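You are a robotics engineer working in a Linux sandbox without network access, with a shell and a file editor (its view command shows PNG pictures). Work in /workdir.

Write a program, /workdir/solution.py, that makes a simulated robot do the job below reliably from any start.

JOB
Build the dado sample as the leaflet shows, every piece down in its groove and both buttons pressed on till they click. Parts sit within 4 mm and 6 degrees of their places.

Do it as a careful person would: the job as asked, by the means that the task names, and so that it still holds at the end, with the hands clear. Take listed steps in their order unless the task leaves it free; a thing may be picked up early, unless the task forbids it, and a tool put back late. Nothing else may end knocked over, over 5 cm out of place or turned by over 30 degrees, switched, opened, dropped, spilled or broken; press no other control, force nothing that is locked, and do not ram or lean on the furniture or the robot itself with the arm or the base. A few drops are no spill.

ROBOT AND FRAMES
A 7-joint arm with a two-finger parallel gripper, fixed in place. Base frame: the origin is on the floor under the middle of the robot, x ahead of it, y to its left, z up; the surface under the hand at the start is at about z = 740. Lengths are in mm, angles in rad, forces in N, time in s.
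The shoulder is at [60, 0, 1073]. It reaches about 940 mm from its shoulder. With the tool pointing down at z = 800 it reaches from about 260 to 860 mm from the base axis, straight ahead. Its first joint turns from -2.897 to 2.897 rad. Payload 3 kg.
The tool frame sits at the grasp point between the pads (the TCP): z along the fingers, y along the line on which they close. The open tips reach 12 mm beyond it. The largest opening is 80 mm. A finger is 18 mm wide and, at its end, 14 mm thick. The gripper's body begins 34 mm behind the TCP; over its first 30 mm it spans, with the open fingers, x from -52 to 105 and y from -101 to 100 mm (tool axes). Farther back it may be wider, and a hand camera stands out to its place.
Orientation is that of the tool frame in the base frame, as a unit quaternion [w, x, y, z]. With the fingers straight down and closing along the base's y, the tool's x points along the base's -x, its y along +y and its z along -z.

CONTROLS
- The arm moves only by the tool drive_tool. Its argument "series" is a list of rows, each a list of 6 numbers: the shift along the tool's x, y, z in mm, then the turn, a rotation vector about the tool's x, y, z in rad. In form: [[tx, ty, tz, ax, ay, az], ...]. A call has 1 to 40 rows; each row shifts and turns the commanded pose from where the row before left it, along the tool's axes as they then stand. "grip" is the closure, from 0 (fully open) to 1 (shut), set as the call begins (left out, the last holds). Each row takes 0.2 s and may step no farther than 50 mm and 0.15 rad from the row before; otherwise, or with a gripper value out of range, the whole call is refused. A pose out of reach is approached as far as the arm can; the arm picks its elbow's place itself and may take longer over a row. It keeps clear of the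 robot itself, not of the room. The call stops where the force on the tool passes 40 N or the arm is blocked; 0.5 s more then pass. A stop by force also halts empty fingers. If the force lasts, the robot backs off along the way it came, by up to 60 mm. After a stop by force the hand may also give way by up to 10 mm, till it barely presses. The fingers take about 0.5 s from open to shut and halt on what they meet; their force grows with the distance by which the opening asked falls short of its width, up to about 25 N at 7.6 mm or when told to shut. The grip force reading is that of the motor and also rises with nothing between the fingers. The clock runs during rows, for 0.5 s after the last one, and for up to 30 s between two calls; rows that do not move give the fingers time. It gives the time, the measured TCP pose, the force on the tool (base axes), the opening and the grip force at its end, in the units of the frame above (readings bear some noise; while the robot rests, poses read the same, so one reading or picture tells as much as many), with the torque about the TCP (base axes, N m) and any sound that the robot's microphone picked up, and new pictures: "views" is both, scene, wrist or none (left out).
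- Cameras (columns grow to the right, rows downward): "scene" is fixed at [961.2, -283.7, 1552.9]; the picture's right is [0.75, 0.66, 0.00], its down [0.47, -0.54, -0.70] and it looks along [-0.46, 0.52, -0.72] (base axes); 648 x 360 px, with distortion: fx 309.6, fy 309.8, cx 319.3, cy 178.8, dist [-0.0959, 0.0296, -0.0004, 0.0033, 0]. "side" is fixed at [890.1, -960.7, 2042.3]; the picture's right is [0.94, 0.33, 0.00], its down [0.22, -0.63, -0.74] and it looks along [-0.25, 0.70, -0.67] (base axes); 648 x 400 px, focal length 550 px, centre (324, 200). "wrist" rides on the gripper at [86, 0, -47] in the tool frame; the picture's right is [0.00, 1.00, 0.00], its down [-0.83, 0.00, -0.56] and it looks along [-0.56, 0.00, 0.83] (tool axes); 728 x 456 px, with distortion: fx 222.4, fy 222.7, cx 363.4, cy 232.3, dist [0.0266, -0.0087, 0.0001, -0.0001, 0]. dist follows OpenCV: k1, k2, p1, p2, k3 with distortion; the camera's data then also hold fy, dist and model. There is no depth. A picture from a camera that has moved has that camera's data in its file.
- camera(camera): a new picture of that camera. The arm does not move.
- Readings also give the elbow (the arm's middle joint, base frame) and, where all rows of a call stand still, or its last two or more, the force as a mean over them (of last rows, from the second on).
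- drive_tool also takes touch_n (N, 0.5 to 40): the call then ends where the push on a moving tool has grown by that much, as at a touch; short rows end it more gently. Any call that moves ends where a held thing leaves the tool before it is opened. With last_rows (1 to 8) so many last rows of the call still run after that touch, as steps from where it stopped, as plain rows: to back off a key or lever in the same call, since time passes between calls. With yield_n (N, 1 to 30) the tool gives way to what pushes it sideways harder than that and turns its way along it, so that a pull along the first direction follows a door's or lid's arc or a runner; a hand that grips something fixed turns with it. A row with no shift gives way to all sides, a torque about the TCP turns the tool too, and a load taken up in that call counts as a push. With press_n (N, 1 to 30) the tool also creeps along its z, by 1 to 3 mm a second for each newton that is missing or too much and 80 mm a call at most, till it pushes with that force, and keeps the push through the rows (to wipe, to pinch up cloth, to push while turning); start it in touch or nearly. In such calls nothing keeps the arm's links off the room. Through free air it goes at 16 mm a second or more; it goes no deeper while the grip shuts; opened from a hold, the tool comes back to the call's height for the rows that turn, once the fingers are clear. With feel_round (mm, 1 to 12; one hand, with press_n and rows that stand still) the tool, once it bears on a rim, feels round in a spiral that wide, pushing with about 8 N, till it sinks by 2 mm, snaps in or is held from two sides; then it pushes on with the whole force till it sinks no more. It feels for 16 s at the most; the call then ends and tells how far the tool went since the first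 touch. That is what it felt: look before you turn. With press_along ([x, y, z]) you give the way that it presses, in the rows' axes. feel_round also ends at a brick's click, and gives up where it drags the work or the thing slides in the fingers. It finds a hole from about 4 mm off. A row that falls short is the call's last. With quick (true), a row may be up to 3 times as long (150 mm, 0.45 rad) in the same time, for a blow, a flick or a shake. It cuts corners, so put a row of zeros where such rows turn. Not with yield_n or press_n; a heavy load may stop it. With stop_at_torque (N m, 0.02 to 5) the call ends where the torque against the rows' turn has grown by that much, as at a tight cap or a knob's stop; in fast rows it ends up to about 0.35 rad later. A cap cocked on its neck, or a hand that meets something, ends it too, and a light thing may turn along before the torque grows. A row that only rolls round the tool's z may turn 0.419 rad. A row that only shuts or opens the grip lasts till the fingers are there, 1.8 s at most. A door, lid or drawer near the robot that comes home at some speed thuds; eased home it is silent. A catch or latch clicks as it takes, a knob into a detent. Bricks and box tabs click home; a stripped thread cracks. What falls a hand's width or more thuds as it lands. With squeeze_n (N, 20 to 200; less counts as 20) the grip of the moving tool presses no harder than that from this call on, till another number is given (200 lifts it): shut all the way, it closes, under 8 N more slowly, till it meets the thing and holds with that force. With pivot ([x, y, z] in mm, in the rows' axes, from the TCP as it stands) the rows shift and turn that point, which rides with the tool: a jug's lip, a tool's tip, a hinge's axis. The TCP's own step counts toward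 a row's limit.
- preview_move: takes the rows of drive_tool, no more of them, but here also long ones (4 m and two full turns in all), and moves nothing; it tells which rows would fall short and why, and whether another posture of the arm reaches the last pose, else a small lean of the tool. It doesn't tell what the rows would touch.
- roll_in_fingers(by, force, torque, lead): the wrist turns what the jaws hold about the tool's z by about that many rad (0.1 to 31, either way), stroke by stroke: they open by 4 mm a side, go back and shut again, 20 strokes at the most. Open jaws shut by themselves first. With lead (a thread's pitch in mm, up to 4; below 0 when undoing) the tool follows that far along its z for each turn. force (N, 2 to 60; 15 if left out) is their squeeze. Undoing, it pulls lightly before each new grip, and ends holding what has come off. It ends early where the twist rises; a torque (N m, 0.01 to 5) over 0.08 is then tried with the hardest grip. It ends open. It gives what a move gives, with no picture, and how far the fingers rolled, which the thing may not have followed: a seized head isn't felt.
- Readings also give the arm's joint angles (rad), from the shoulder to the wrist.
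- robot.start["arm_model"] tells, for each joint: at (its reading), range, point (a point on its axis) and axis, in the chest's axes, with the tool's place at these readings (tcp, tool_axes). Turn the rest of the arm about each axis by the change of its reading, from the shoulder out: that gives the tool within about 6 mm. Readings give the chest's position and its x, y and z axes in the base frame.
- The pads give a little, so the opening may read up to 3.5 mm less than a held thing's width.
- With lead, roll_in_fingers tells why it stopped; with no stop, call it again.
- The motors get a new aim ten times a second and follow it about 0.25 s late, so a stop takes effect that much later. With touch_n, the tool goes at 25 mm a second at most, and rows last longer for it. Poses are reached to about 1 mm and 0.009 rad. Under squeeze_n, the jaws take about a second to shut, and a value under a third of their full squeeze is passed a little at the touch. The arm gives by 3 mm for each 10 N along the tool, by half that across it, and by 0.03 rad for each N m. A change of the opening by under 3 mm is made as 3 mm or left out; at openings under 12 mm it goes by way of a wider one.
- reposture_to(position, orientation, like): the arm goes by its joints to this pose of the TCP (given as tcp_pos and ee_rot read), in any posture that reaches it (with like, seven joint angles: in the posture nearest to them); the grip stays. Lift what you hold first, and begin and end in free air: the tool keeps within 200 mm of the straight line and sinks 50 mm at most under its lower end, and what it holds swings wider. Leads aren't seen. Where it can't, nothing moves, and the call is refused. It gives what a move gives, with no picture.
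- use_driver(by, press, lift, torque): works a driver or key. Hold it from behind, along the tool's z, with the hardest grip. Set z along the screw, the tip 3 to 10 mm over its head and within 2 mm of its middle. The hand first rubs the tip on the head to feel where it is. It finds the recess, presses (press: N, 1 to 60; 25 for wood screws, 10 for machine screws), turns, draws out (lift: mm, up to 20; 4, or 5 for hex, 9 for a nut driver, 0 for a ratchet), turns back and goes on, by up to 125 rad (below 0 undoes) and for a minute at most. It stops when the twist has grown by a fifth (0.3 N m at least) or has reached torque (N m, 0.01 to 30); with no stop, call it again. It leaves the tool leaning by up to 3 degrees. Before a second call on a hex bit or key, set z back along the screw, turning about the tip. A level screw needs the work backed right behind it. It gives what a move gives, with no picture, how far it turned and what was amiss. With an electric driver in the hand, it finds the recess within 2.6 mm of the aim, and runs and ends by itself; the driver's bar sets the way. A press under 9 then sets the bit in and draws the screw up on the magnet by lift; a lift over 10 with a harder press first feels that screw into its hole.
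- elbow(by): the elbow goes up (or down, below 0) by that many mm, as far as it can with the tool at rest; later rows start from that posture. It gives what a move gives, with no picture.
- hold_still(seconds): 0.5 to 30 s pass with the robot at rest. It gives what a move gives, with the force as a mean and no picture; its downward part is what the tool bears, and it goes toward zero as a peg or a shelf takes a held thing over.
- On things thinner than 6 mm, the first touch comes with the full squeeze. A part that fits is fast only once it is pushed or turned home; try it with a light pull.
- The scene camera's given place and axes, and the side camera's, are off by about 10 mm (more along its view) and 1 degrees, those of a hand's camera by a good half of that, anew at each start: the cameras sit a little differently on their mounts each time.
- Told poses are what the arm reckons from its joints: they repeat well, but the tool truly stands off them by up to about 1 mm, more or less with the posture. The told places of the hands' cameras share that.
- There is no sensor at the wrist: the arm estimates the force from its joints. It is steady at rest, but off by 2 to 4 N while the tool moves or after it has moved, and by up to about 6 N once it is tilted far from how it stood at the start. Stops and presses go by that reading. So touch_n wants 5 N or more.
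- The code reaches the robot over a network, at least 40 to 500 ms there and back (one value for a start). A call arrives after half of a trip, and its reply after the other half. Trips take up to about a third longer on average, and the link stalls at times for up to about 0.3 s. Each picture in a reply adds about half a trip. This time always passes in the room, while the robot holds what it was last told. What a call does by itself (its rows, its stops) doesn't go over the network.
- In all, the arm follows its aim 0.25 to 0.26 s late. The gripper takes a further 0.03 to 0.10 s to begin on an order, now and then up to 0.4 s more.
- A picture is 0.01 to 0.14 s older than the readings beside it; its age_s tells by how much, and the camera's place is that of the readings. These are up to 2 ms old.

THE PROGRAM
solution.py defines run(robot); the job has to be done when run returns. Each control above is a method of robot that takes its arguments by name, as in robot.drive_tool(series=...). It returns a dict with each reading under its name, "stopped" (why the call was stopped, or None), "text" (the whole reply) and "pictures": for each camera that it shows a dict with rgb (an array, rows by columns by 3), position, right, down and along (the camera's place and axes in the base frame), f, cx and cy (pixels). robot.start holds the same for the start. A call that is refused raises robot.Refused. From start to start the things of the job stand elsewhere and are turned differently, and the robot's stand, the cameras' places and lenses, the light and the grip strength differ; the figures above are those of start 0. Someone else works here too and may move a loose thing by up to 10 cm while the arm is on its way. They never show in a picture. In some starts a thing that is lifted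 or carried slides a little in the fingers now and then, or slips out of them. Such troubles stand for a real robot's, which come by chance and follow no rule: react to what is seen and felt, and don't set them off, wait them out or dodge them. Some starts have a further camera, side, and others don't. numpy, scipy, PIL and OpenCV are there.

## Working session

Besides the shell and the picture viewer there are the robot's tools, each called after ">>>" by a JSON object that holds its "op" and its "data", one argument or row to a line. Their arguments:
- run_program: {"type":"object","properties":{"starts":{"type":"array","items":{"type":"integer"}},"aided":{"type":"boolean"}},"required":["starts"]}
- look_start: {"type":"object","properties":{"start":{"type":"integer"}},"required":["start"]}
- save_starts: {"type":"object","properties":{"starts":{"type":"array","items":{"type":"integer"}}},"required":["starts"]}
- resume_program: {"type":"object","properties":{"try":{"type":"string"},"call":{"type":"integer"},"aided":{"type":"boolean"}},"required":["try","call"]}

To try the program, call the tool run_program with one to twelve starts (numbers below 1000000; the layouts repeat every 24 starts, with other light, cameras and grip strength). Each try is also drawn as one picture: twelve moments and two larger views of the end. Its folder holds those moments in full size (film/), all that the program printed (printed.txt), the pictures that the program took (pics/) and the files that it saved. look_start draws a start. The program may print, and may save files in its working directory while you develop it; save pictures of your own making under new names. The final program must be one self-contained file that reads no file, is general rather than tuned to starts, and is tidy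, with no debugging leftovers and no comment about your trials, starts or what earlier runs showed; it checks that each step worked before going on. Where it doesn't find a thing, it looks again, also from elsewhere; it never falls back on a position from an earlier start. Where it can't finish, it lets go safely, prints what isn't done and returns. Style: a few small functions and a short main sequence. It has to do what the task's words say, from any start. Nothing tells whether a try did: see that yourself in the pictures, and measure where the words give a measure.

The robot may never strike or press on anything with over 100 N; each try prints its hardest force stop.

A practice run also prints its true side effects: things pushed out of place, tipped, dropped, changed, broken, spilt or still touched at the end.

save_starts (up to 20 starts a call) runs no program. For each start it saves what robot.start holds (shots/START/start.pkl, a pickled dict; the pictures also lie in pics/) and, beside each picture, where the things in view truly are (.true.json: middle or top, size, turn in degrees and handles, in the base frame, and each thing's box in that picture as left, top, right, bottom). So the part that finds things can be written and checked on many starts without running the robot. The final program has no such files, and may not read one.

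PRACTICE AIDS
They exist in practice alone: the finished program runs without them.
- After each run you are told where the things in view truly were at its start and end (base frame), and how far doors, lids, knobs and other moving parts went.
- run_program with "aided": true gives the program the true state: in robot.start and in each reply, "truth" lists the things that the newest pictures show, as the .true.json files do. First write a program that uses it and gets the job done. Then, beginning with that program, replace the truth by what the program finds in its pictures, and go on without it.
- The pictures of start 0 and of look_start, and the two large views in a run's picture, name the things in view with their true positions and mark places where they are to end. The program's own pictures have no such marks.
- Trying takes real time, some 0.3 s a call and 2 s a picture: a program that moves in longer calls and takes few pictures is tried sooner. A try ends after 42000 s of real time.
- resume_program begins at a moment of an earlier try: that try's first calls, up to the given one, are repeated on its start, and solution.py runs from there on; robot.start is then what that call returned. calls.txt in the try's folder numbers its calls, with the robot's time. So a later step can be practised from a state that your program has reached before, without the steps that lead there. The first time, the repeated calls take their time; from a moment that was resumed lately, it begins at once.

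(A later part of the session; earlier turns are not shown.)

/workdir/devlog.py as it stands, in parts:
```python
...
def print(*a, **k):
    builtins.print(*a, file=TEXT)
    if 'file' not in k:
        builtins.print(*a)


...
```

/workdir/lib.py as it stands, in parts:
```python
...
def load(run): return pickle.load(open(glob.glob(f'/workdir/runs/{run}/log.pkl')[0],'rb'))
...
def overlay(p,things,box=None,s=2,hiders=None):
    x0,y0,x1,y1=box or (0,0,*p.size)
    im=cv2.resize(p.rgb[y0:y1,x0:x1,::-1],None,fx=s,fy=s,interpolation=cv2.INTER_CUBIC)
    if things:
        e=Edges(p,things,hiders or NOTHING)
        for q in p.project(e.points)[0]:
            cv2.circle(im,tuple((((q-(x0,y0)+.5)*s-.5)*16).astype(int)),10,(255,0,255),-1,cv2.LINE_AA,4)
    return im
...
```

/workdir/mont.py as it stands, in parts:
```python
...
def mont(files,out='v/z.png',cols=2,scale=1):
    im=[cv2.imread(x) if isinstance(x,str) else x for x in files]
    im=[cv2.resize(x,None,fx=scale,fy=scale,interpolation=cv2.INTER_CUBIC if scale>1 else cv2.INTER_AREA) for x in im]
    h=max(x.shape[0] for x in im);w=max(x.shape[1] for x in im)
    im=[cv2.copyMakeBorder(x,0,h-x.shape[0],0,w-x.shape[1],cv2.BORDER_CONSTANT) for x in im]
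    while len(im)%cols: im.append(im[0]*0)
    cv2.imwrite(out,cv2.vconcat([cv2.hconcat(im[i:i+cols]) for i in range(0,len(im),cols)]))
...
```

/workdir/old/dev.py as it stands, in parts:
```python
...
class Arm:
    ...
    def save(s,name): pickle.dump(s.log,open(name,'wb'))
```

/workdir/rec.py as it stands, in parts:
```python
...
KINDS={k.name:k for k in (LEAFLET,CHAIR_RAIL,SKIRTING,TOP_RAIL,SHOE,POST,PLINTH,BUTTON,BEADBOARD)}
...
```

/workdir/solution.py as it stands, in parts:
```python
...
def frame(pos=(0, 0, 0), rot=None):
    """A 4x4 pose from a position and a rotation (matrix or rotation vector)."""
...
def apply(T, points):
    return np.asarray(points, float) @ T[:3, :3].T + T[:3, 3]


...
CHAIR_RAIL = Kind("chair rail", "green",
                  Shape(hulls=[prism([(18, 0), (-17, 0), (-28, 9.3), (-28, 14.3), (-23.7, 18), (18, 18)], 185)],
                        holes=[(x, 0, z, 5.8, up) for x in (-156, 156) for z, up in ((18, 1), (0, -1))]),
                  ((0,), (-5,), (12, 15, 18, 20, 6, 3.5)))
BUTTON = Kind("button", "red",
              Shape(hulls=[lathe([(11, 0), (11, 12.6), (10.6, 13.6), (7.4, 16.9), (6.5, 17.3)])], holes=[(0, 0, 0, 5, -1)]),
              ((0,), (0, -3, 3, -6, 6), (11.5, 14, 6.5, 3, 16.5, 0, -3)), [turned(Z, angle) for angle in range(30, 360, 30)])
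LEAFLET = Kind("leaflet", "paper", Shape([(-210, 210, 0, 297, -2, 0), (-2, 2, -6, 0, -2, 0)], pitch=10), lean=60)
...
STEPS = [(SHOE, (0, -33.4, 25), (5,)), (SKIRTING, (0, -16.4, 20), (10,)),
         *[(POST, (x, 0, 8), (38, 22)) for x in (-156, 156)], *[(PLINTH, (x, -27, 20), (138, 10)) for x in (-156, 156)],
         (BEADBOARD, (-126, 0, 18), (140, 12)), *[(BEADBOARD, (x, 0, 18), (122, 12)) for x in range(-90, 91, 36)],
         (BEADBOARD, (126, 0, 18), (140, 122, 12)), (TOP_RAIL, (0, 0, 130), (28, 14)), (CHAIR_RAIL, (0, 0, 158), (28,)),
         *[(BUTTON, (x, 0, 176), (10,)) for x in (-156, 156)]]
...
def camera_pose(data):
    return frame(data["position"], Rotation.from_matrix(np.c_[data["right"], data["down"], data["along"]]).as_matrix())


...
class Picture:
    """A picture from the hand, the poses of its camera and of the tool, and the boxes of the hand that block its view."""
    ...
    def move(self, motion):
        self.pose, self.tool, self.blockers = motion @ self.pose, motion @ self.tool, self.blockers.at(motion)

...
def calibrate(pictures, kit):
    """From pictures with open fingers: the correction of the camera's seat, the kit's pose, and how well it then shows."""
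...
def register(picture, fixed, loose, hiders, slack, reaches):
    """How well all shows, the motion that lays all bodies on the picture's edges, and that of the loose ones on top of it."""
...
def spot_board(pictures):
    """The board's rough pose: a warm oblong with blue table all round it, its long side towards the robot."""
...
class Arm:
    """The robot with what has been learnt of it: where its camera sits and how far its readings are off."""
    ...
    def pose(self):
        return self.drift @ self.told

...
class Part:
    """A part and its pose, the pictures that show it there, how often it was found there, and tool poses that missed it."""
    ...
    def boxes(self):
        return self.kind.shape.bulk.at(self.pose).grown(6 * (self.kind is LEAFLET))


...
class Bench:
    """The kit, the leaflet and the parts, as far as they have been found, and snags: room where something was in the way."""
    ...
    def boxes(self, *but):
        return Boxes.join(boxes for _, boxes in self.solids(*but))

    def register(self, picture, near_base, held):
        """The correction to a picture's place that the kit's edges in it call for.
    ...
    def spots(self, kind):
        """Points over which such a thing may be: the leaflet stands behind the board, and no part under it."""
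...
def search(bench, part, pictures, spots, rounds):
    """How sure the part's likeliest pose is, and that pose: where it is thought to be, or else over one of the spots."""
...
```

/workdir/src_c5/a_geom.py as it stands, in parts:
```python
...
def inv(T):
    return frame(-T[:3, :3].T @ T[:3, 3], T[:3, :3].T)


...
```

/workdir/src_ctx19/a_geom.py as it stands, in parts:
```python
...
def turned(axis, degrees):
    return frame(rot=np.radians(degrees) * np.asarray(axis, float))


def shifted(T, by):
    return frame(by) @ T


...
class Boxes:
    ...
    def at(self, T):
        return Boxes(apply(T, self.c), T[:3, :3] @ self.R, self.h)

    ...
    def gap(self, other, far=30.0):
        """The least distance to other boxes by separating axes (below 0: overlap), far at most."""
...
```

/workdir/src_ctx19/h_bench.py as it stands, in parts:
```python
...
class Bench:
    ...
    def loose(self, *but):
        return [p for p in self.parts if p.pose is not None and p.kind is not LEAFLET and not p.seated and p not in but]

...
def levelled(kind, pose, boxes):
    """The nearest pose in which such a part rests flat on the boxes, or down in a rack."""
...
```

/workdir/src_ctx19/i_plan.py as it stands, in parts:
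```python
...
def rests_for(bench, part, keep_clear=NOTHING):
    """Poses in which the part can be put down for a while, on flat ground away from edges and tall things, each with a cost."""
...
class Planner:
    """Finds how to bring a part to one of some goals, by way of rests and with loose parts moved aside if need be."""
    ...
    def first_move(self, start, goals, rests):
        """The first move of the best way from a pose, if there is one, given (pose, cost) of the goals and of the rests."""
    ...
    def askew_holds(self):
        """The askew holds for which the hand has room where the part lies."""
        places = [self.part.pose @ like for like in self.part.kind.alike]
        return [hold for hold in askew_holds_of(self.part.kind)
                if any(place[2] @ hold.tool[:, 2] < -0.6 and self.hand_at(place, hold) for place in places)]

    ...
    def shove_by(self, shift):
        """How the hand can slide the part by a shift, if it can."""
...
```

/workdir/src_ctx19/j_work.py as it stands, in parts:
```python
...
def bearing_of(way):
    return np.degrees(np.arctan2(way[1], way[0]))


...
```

```bash
cd /workdir; cat t106.py; cat > t112.py <<'E'
import sys
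from PIL import Image,ImageDraw
run,a=sys.argv[1],int(sys.argv[2])
M=Image.new('RGB',(3*520,4*325))
for i,s in enumerate(range(a,a+12)):
    im=Image.open(f'runs/{run}_start{s}/film.png').convert('RGB').crop((640,600,1280,1000)).resize((520,325),Image.LANCZOS);ImageDraw.Draw(im).text((4,4),str(s),fill='red');M.paste(im,(i%3*520,i//3*325))
M.save('v/ends.png')
import glob
M=Image.new('RGB',(3*520,4*200))
for i,s in enumerate(range(a,a+12)):
    f=max(glob.glob(f'runs/{run}_start{s}/pics/*_wrist.png'),key=lambda f:int(f.split('/')[-1].split('_')[0]))
    im=Image.open(f).convert('RGB').crop((52,160,676,400)).resize((520,200),Image.LANCZOS);ImageDraw.Draw(im).text((4,4),str(s),fill='red');M.paste(im,(i%3*520,i//3*200))
M.save('v/last.png')
E
python t112.py 054 115
```

```text
import numpy as np
from PIL import Image,ImageDraw
# start: skirting at start (untouched, gives the kit), then end: 8 beads, 2 posts, 2 plinths, skirting, shoe, top rail, chair rail
T={91:((251,484,753,237),"541 478 515 503 670 349 490 528 617 402 591 427 643 375 566 453|470 549 690 328|671 309 450 530|569 427|556 415|580 438|576 436"),
92:((145,520,647,272),"434 513 410 538 563 385 384 564 510 438 485 463 536 412 460 488|584 364 364 584|344 565 565 345|463 462|451 449|473 475|470 471"),
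93:((322,414,824,166),"611 407 586 432 712 306 561 457 687 332 662 357 740 279 637 382|540 478 761 258|521 459 742 239|640 356|626 345|650 368|647 365"),
94:((357,378,859,131),"647 371 622 397 775 243 597 422 722 296 697 321 748 270 672 346|796 222 576 443|557 423 777 203|674 321|662 309|685 333|683 329"),
95:((286,449,788,201),"551 467 626 392 679 339 526 493 652 366 601 417 705 313 576 442|505 513 726 293|486 494 706 273|604 391|592 379|615 403|612 400"),
96:((251,414,753,166),"515 432 591 357 642 306 490 457 617 331 566 382 669 279 541 407|470 478 690 258|450 459 671 238|569 356|557 343|579 368|576 364"),
97:((216,449,718,201),"506 442 481 467 607 341 455 493 581 366 556 392 634 314 531 417|434 513 655 293|415 494 636 273|534 391|522 379|544 404|541 399"),
98:((216,449,718,202),"505 442 480 467 606 341 455 493 581 367 556 392 633 314 530 417|434 513 655 293|415 494 635 274|534 391|522 379|544 404|541 400"),
99:((216,449,718,202),"581 366 481 467 607 340 455 492 556 391 506 442 634 314 531 417|434 513 655 293|415 494 636 274|534 391|522 379|544 403|542 399"),
100:((357,449,859,202),"648 442 622 467 749 340 597 492 724 365 699 390 775 314 673 416|796 293 576 513|557 494 777 274|674 392|662 380|685 403|684 400"),
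101:((322,484,824,237),"612 478 587 503 714 376 561 528 688 402 662 427 740 350 637 453|540 549 761 328|521 530 742 309|638 427|628 414|650 439|647 436"),
102:((251,414,753,166),"541 407 516 432 642 305 491 457 617 331 591 356 669 278 566 382|470 478 690 258|451 458 671 238|569 355|557 343|580 368|577 364")}
ex,ey=np.array((1,-1))/2**.5,np.array((1,1))/2**.5
homes=[[(x,0) for x in range(-126,127,36)],[(-156,0),(156,0)],[(-156,-27),(156,-27)],[(0,-16.4)],[(0,-33.4)],[(0,0)],[(0,-5)]]
for s,(k,t) in T.items():
    o=np.reshape(k,(2,2)).mean(0)+110*ey;row=[]
    for g,h in zip(t.split('|'),homes):
        p=np.array(g.split(),float).reshape(-1,2)-o;p=np.c_[p@ex,p@ey];p=p[np.argsort(p[:,0])];row.append(np.linalg.norm(p-h,axis=1).max())
    print(s,'worst mm: beads %.1f posts %.1f plinths %.1f skirting %.1f shoe %.1f top %.1f chair %.1f'%tuple(row))
M=Image.new('RGB',(4*480,3*300))
for i,s in enumerate(T):
    im=Image.open(f'runs/047_start{s}/film.png').convert('RGB').crop((640,600,1280,1000)).resize((480,300));ImageDraw.Draw(im).text((4,4),str(s),fill='red');M.paste(im,(i%4*480,i//4*300))
M.save('v/ends.png')
```

View /workdir/v/last.png

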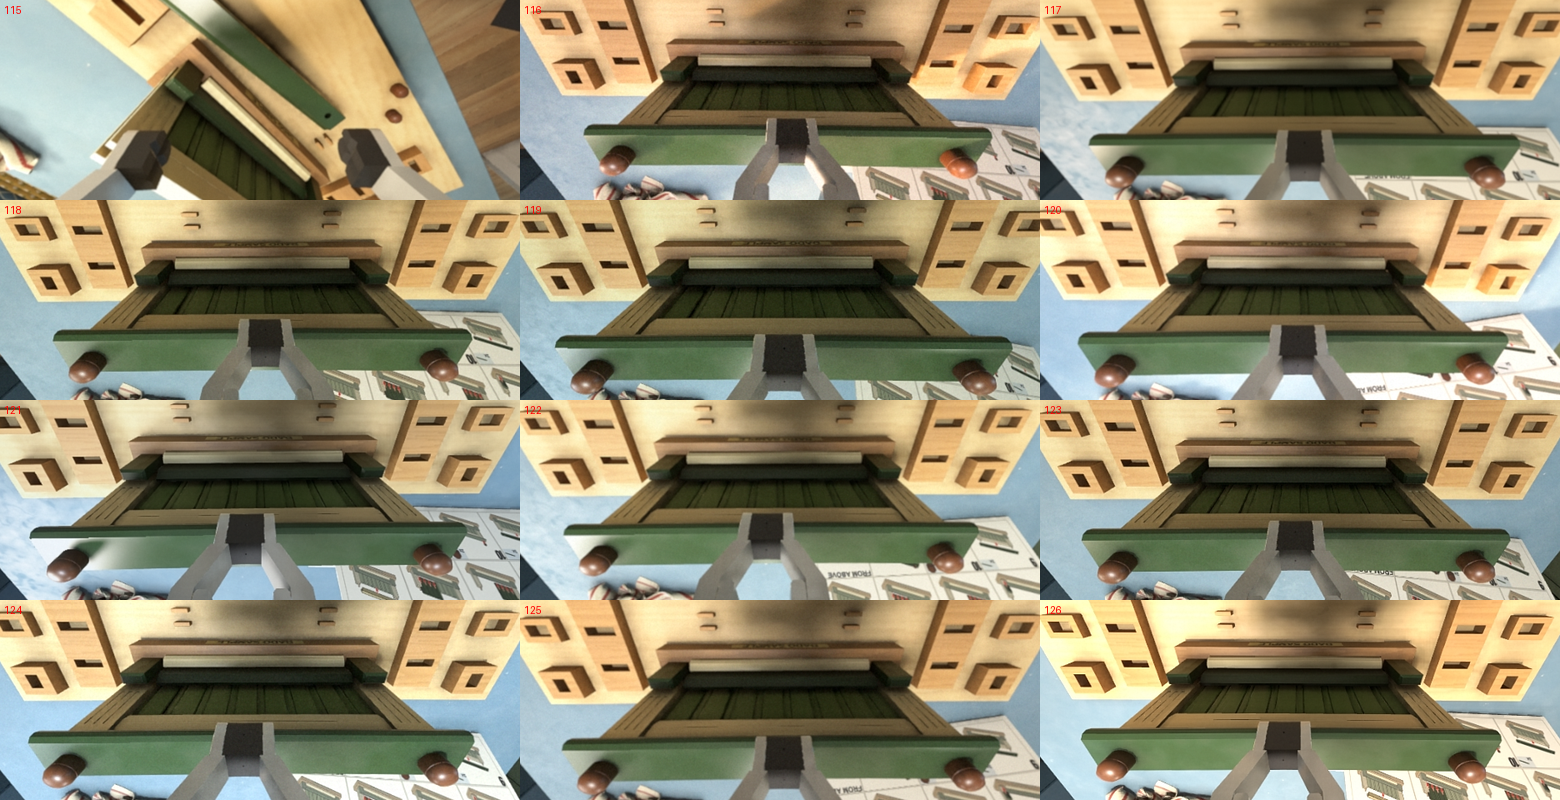

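View /workdir/runs/054_start115/film.png

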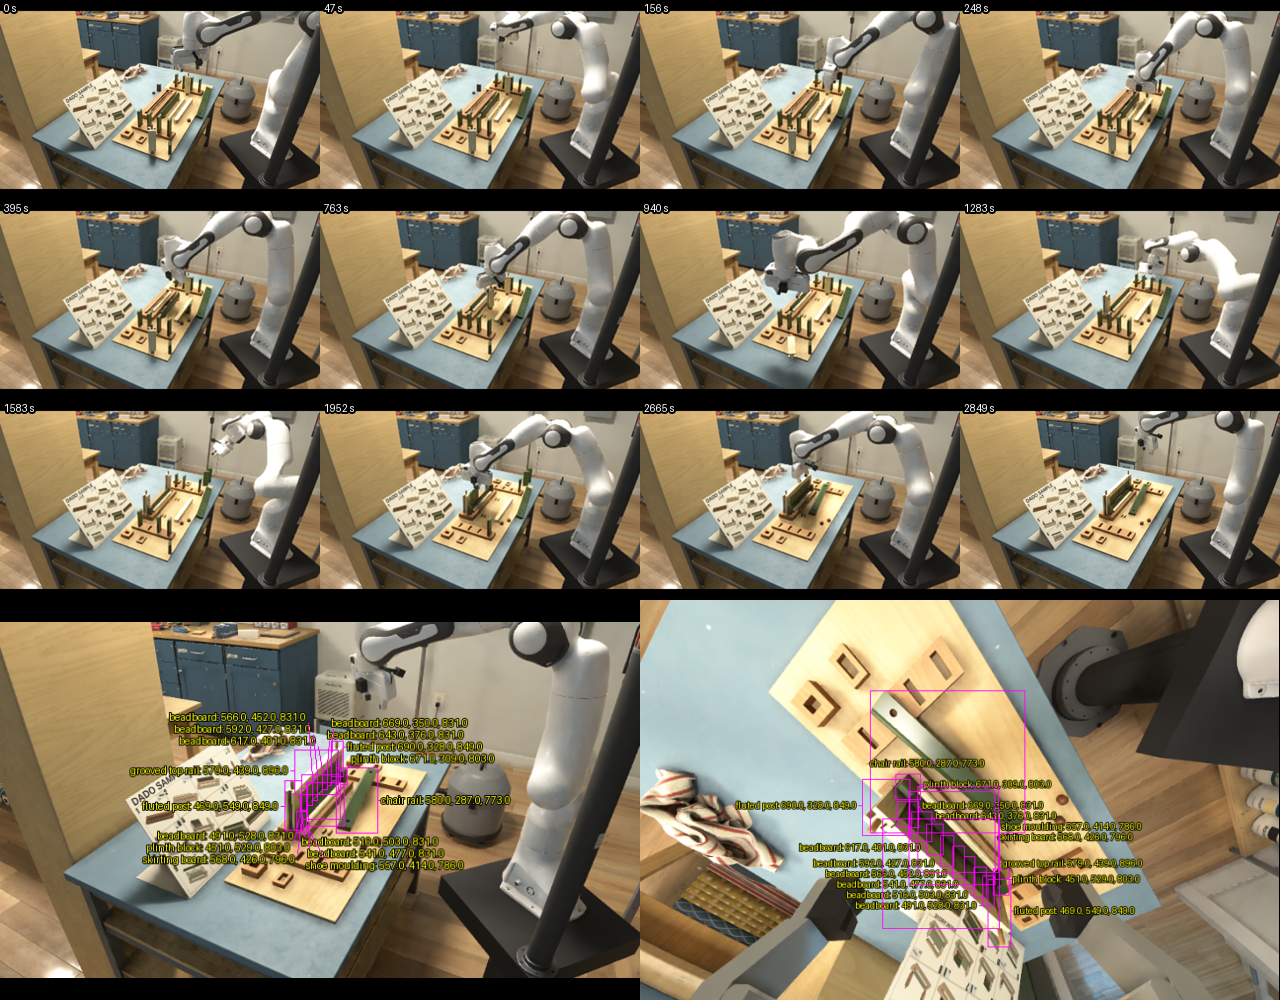

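```bash
cd /workdir; export OMP_NUM_THREADS=1; cat > t113.py <<'E'
import numpy as np
T={116:((145,520,647,272),"436 512 411 537 563 384 385 563 512 436 486 462 537 411 461 487|584 363 364 584|345 565 565 345|463 462|451 450|475 473|471 470"),
117:((322,414,824,166),"611 407 586 432 712 306 561 457 687 331 662 357 739 279 637 382|540 478 761 258|521 458 741 238|640 356|626 345|650 368|648 364"),
118:((357,378,859,131),"647 371 622 397 775 243 596 422 723 296 697 321 748 270 672 346|796 222 576 443|557 424 777 203|674 321|662 310|685 333|683 329"),
119:((286,449,788,202),"551 468 627 392 678 341 526 493 652 367 601 417 705 314 576 442|505 514 726 293|486 494 706 274|604 391|592 379|615 404|612 400"),
120:((251,414,753,166),"541 406 516 431 643 305 491 457 618 330 592 355 669 278 567 381|470 478 690 257|450 459 671 238|569 355|557 343|581 367|577 364"),
121:((216,449,718,201),"506 442 481 467 608 340 456 492 583 366 557 391 634 314 531 417|435 513 655 293|415 494 636 273|533 392|522 379|545 402|542 399"),
122:((216,449,718,201),"507 441 481 466 608 340 455 492 582 366 557 391 633 315 532 416|434 513 655 293|416 494 635 274|534 391|522 379|544 404|542 400"),
123:((216,449,718,201),"506 442 481 467 608 340 455 492 582 366 557 391 634 314 531 417|434 513 655 293|415 494 636 274|534 391|522 379|545 402|541 399"),
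124:((357,449,859,201),"647 442 622 467 748 341 597 493 722 367 697 392 775 315 672 417|796 293 576 513|557 494 777 274|674 392|663 379|686 404|683 401"),
125:((322,484,824,237),"612 477 587 502 714 375 561 528 688 401 662 427 740 349 637 452|541 549 761 328|521 529 742 309|639 427|628 414|650 439|648 435"),
126:((251,414,753,166),"542 406 516 431 643 305 491 457 618 330 592 355 669 279 567 381|470 478 690 257|450 459 671 238|569 356|557 343|580 367|577 364")}
ex,ey=np.array((1,-1))/2**.5,np.array((1,1))/2**.5
homes=[[(x,0) for x in range(-126,127,36)],[(-156,0),(156,0)],[(-156,-27),(156,-27)],[(0,-16.4)],[(0,-33.4)],[(0,0)],[(0,-5)]]
for s,(k,t) in T.items():
    o=np.reshape(k,(2,2)).mean(0)+110*ey;row=[]
    for g,h in zip(t.split('|'),homes):
        p=np.array(g.split(),float).reshape(-1,2)-o;p=np.c_[p@ex,p@ey];p=p[np.argsort(p[:,0])];row.append(np.linalg.norm(p-h,axis=1).max())
    print(s,'worst mm: beads %.1f posts %.1f plinths %.1f skirting %.1f shoe %.1f top %.1f chair %.1f'%tuple(row))
E
python t113.py; ls runs/054_start115/pics | grep wrist.png | sed 's/_wrist.png//' | sort -n | tr '\n' ' ' | (head -c 60; echo; echo ...; tail -c 420); echo; grep -n "^def " src/h_bench.py; grep -n "def levelled" -A22 src/h_bench.py
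```

```text
116 worst mm: beads 1.1 posts 0.5 plinths 0.6 skirting 0.8 shoe 0.9 top 1.4 chair 0.8
117 worst mm: beads 3.1 posts 0.5 plinths 1.1 skirting 0.8 shoe 1.4 top 0.8 chair 0.8
118 worst mm: beads 2.1 posts 0.7 plinths 0.8 skirting 0.4 shoe 1.3 top 1.1 chair 0.8
119 worst mm: beads 2.1 posts 0.9 plinths 0.8 skirting 1.1 shoe 1.1 top 0.8 chair 0.8
120 worst mm: beads 1.0 posts 0.5 plinths 0.4 skirting 1.4 shoe 1.4 top 1.4 chair 0.8
121 worst mm: beads 1.8 posts 0.5 plinths 0.4 skirting 0.8 shoe 0.9 top 0.8 chair 0.8
122 worst mm: beads 1.7 posts 0.5 plinths 1.2 skirting 0.8 shoe 0.9 top 1.4 chair 1.1
123 worst mm: beads 1.8 posts 0.5 plinths 0.6 skirting 0.8 shoe 0.9 top 0.8 chair 0.3
124 worst mm: beads 3.1 posts 0.5 plinths 0.6 skirting 0.8 shoe 0.9 top 1.2 chair 1.9
125 worst mm: beads 2.1 posts 0.7 plinths 0.6 skirting 0.4 shoe 1.1 top 1.1 chair 0.8
126 worst mm: beads 1.0 posts 0.5 plinths 0.4 skirting 0.8 shoe 1.4 top 0.8 chair 0.8
000 007 012 018 029 038 044 050 059 065 071 080 098 116 123 
...
1397 1403 1408 1413 1418 1424 1429 1434 1441 1456 1461 1466 1471 1475 1481 1486 1491 1498 1508 1513 1515 1530 1540 1546 1551 1556 1562 1576 1581 1586 1591 1595 1601 1606 1611 1618 1622 1628 1633 1638 1647 1651 1656 1665 1672 1677 1682 1686 1690 1696 1701 1706 1713 1717 1723 1728 1733 1740 1745 1751 1756 1761 1769 1773 1778 1787 1794 1799 1804 1808 1812 1818 1823 1828 1835 1839 1845 1850 1856 1863 1867 1873 1878 1883 
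8:def lattice(span, pitch):
33:def board_colour(kit, pictures):
92:def ground(boxes, points):
99:def ramp(value, zero, one):
103:def colour_classes(picture, board):
116:def edge_field(picture, mask):
124:def straight_edges(picture, mask):
217:def yawed(angles, R):
221:def guesses_by_colour(bench, part, clues, spots, count):
230:def some_lines(clues, count):
239:def guesses_by_lines(bench, part, clues, count):
251:def guesses_in_space(part, clues, count):
266:def candidates(bench, part, clues, spots):
291:def fittest(middles, score, count, crowd=8):
302:def levelled(kind, pose, boxes):
312:def shown(shape, pose, pictures, hiders):
318:def fitted(bench, part, pose, pictures, reaches):
333:def ways_round(bench, part, pose, clues):
340:def judged(bench, part, pose, clues):
353:def search(bench, part, pictures, spots, rounds):
366:def seek(bench, part, pictures):
386:def in_hand(bench, part, picture, slack):
302:def levelled(kind, pose, boxes):
303-    """The nearest pose in which such a part rests flat on the boxes, or down in a rack."""
304-    shape, up = kind.shape, max((face[2] for face in kind.faces + kind.ends), key=lambda up: up @ pose[2, :3])
305-    lean, middle = np.cross(pose[:3, :3] @ up, Z), apply(pose, shape.middle)
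306-    lean *= np.arcsin(min(1, np.linalg.norm(lean))) / (np.linalg.norm(lean) + 1e-9)
307-    flat = frame(middle, lean) @ frame(rot=pose[:3, :3]) @ frame(-shape.middle)
308-    floor = ground(boxes, middle[None])[0]
309-    return shifted(flat, Z * min((floor, min(floor, TABLE_Z + BOARD_THICK)) - apply(flat, shape.corners)[:, 2].min(), key=abs))
310-
311-
312-def shown(shape, pose, pictures, hiders):
313-    """How well the shape's edges show in the pictures: about 0.2 by chance and 0.6 where it is."""
314-    weights = support([(shape, pose)], pictures, hiders)
315-    return weights.sum() / (len(weights) + 30)
316-
317-
318-def fitted(bench, part, pose, pictures, reaches):
319-    """How well the part shows once laid on the pictures' edges, and its pose then: flat, if that does about as well."""
320-    shape, hiders = part.kind.shape, bench.boxes(part)
321-
322-    def laid(pose, spread):
323-        pose = align([(shape, pose)], pictures, hiders, frame(apply(pose, shape.middle)), spread, reaches) @ pose
324-        return shown(shape, pose, pictures, hiders), pose
```

>>> {"op": "save_starts", "data": {
  "starts": [115]
}}

```text
shots/115: start.pkl, pics/000_scene.true.json, pics/000_wrist.true.json, pics/000_side.true.json
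```

```bash
cd /workdir; export OMP_NUM_THREADS=1; cat > t114.py <<'E'
from rec import *
st=pickle.load(open('shots/115/start.pkl','rb'));A=Arm(type('R',(),dict(start=st)))
def pic(n,opening=80):
    d=json.load(open(f'runs/054_start115/pics/{n}_wrist.json'));d['rgb']=cv2.imread(f'runs/054_start115/pics/{n}_wrist.png')[:,:,::-1]
    return Picture(d,camera_pose(d)@inv(A.camera),opening)
P=[pic(n) for n in '007 012 018 029 038 044 050'.split()]
K0=spot_board(P)[0];m,K,merit=max((calibrate(P,K0@frame(y*Y)) for y in (-15,0,15)),key=lambda f:f[2]);print(merit,K[:3,3])
for p in P: p.pose=p.pose@m
b=Bench(K,P);leaf=Part(LEAFLET);_,leaf.pose=search(b,leaf,P,b.spots(LEAFLET),4)
b.parts=[Part(k,b.base@frame(f)) for k,f,_ in STEPS[:15]]
for q in b.parts: q.seated=True
b.parts.append(leaf)
Q=[]
for n in '1873 1878 1883'.split():
    p=pic(n);p.pose=p.pose@m;p.move(b.register(p,False,None));Q.append(p)
for k in (CHAIR_RAIL,BUTTON,BUTTON):
    part=Part(k);sure,part.pose=search(b,part,Q,b.spots(k),3);b.parts.append(part);T=inv(K)@part.pose
    print(k.name,sure,apply(T,k.shape.middle),T[:3,:3])
pickle.dump((m,K,b.board_colour,[(p.kind.name,p.pose,p.seated) for p in b.parts]),open('cache/s115.pkl','wb'))
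mont([overlay(p,[q.body for q in b.parts[-3:]],None,1,b.boxes(*b.parts[-3:])) for p in Q]+[overlay(pic('1576'),None,None,1)],cols=2)
E
python t114.py; cat mont.py
```

```text
0.3245137232997021 [578.72 438.4  751.04]
chair rail 3.078153744124016 [ 107.78 -107.52   20.53] [[ 0.99  0.13  0.05]
 [ 0.13 -0.99  0.04]
 [ 0.06 -0.04 -1.  ]]
button 3.5215484939537793 [ -86.31 -248.65    8.66] [[-0.25 -0.97 -0.  ]
 [ 0.97 -0.25 -0.  ]
 [-0.   -0.    1.  ]]
button 3.1245360412599954 [-132.18 -220.12    8.64] [[-0.24 -0.97 -0.  ]
 [ 0.97 -0.24 -0.  ]
 [-0.   -0.    1.  ]]
import cv2,glob,sys,numpy as np
def mont(files,out='v/z.png',cols=2,scale=1):
    im=[cv2.imread(x) if isinstance(x,str) else x for x in files]
    im=[cv2.resize(x,None,fx=scale,fy=scale,interpolation=cv2.INTER_CUBIC if scale>1 else cv2.INTER_AREA) for x in im]
    h=max(x.shape[0] for x in im);w=max(x.shape[1] for x in im)
    im=[cv2.copyMakeBorder(x,0,h-x.shape[0],0,w-x.shape[1],cv2.BORDER_CONSTANT) for x in im]
    while len(im)%cols: im.append(im[0]*0)
    cv2.imwrite(out,cv2.vconcat([cv2.hconcat(im[i:i+cols]) for i in range(0,len(im),cols)]))
if __name__=='__main__':
    f=sorted(glob.glob(f'runs/{sys.argv[1]}*/pics/*wrist.png'))
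    mont([f[int(i)] for i in sys.argv[2].split(',')],cols=int(sys.argv[3]) if len(sys.argv)>3 else 2,scale=float(sys.argv[4]) if len(sys.argv)>4 else 1)
```

View /workdir/v/z.png

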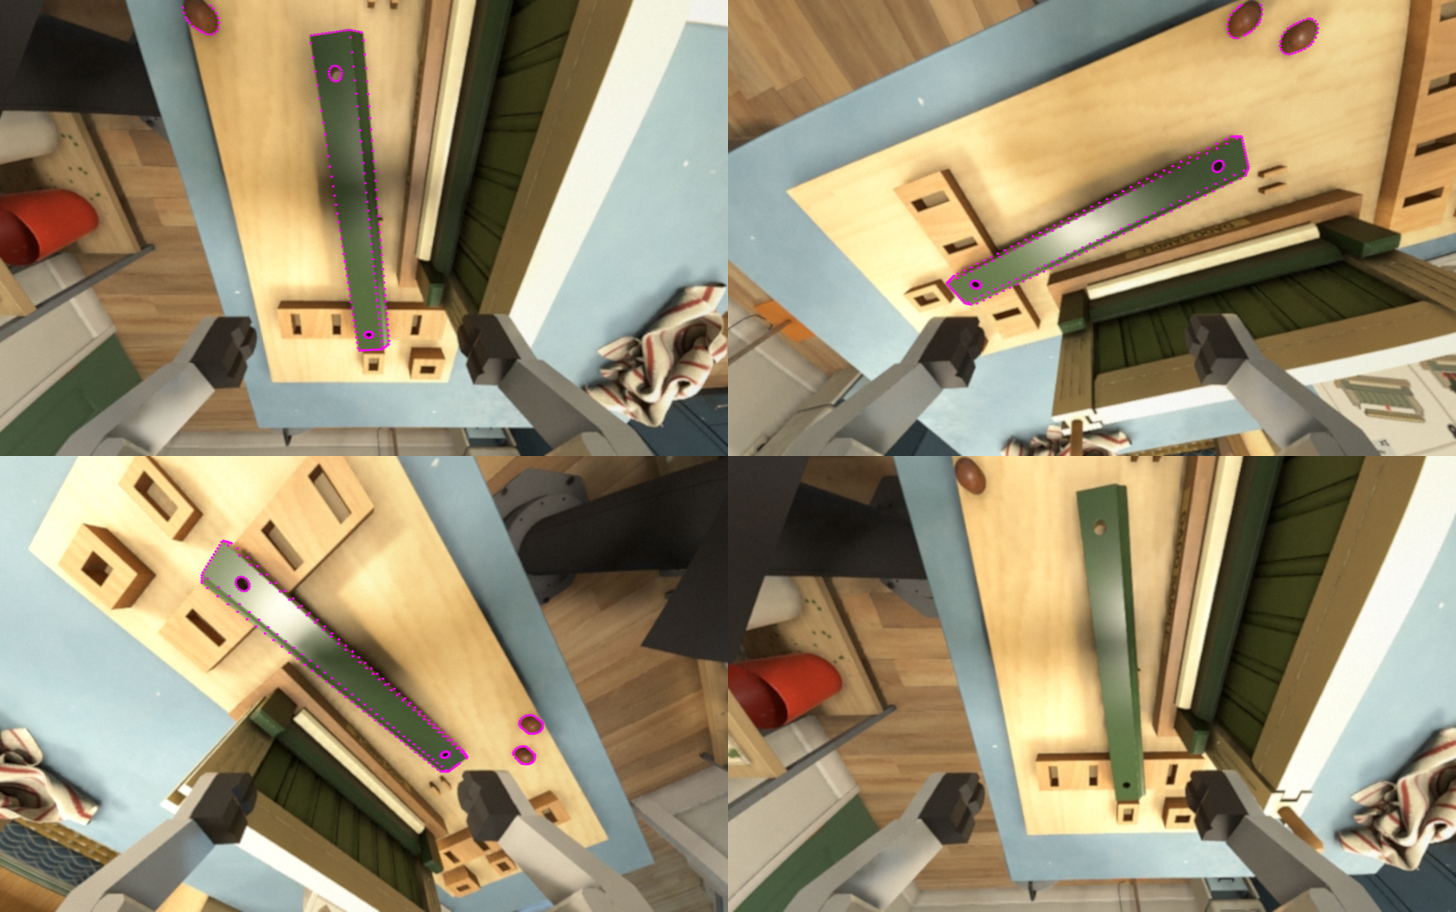

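```bash
cd /workdir; export OMP_NUM_THREADS=1; cat > s115.py <<'E'
from rec import *
st=pickle.load(open('shots/115/start.pkl','rb'));A=Arm(type('R',(),dict(start=st)))
m,K,colour,parts=pickle.load(open('cache/s115.pkl','rb'))
b=Bench.__new__(Bench);b.kit=b.base=K;b.snags=[];b.board_colour=colour;b.parts=[]
for n,T,s in parts: b.parts.append(Part(KINDS[n],T));b.parts[-1].seated=s
part=b.parts[-3];home=K@frame((0,0,158));goals=[(home,0)]
E
cat > t115.py <<'E'
exec(open('s115.py').read())
P=Planner(A.joints,b,part,b.loose(part),28);rests=rests_for(b,part);others=b.boxes(part)
t=time.time();print('move',P.first_move(part.pose,goals,rests),time.time()-t)
print('gap now',part.boxes.gap(others))
heading=bearing_of(part.pose[:3,np.abs(part.pose[2,:3]).argmin()]);print('heading rel',heading-bearing_of(K[:3,0]))
for length in (10,20,32,50,75,110):
  for be in heading+np.array((0,90,180,270,45,135,225,315)):
    shift=length*turned(Z,be)[:3,0];end=levelled(part.kind,shifted(part.pose,shift),others)
    free=min(part.boxes.at(frame(k*shift+3*Z)).gap(others) for k in np.linspace(0,1,12))
    ok=free>min(0,part.boxes.gap(others))
    if ok and (K[:3,:3].T@shift)[1]<5: print((K[:3,:3].T@shift).round(),'free %.1f end gap %.1f'%(free,part.kind.shape.bulk.at(end).gap(others)),'shove',bool(P.shove_by(shift)),'then flat',bool(P.first_move(end,goals,rests)),'then as is',bool(P.first_move(shifted(part.pose,shift),goals,rests)))
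ask=P.askew_holds();print('askew',len(ask))
E
timeout 500 python t115.py
```

```text
move [] 0.029508113861083984
gap now -1.889325532388073
heading rel -82.40787463355667
[  1. -10.   0.] free 1.1 end gap -17.9 shove True then flat False then as is False
[10.  1.  0.] free 0.5 end gap -17.9 shove True then flat False then as is False
[-10.  -1.  -0.] free 1.1 end gap -17.9 shove True then flat False then as is False
[ 8. -6.  0.] free 1.0 end gap -17.9 shove True then flat False then as is False
[-6. -8. -0.] free 1.1 end gap -17.9 shove True then flat False then as is False
[  3. -20.   0.] free 1.1 end gap -17.9 shove True then flat False then as is True
[20.  3.  0.] free -0.0 end gap -17.9 shove True then flat False then as is False
[-20.  -3.  -0.] free 1.1 end gap -17.9 shove True then flat False then as is False
[ 16. -12.   0.] free 0.8 end gap -17.9 shove True then flat False then as is False
[-12. -16.  -0.] free 1.1 end gap -17.9 shove True then flat False then as is True
[  4. -32.   0.] free 1.1 end gap -17.9 shove True then flat False then as is True
[32.  4.  0.] free -0.7 end gap -17.9 shove True then flat False then as is False
[-32.  -4.  -0.] free 1.1 end gap -17.9 shove True then flat False then as is False
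[ 25. -19.   0.] free 0.7 end gap -17.9 shove True then flat False then as is True
[-19. -25.  -0.] free 1.1 end gap -17.9 shove True then flat True then as is True
[  7. -50.   0.] free 1.1 end gap -17.9 shove True then flat True then as is True
[-50.  -7.  -0.] free 1.1 end gap -13.0 shove True then flat False then as is False
[ 40. -30.   0.] free 0.6 end gap -17.9 shove True then flat False then as is True
[-30. -40.  -0.] free 1.1 end gap -17.9 shove True then flat True then as is True
[ 10. -74.   0.] free 1.1 end gap -17.9 shove True then flat True then as is True
[-74. -10.  -0.] free 1.1 end gap -12.9 shove True then flat False then as is False
[ 60. -46.   0.] free -0.5 end gap -17.9 shove True then flat True then as is True
[-46. -60.  -0.] free 1.1 end gap -13.6 shove True then flat True then as is True
[  15. -109.    0.] free 1.1 end gap -17.9 shove True then flat True then as is True
[-109.  -15.   -0.] free 1.1 end gap -12.9 shove True then flat False then as is True
askew 28
```

```bash
cd /workdir; cmp final_v3.py solution.py && echo same; wc -l solution.py; ls src; cat t115.py; cat s115.py
```

```text
same
1997 solution.py
a_geom.py
b2_kit.py
b3_parts.py
b_shapes.py
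c_arm.py
e_vision.py
f_find.py
g_arm.py
h_bench.py
i_plan.py
j_work.py
k_main.py
exec(open('s115.py').read())
P=Planner(A.joints,b,part,b.loose(part),28);rests=rests_for(b,part);others=b.boxes(part)
t=time.time();print('move',P.first_move(part.pose,goals,rests),time.time()-t)
print('gap now',part.boxes.gap(others))
heading=bearing_of(part.pose[:3,np.abs(part.pose[2,:3]).argmin()]);print('heading rel',heading-bearing_of(K[:3,0]))
for length in (10,20,32,50,75,110):
  for be in heading+np.array((0,90,180,270,45,135,225,315)):
    shift=length*turned(Z,be)[:3,0];end=levelled(part.kind,shifted(part.pose,shift),others)
    free=min(part.boxes.at(frame(k*shift+3*Z)).gap(others) for k in np.linspace(0,1,12))
    ok=free>min(0,part.boxes.gap(others))
    if ok and (K[:3,:3].T@shift)[1]<5: print((K[:3,:3].T@shift).round(),'free %.1f end gap %.1f'%(free,part.kind.shape.bulk.at(end).gap(others)),'shove',bool(P.shove_by(shift)),'then flat',bool(P.first_move(end,goals,rests)),'then as is',bool(P.first_move(shifted(part.pose,shift),goals,rests)))
ask=P.askew_holds();print('askew',len(ask))
from rec import *
st=pickle.load(open('shots/115/start.pkl','rb'));A=Arm(type('R',(),dict(start=st)))
m,K,colour,parts=pickle.load(open('cache/s115.pkl','rb'))
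b=Bench.__new__(Bench);b.kit=b.base=K;b.snags=[];b.board_colour=colour;b.parts=[]
for n,T,s in parts: b.parts.append(Part(KINDS[n],T));b.parts[-1].seated=s
part=b.parts[-3];home=K@frame((0,0,158));goals=[(home,0)]
```

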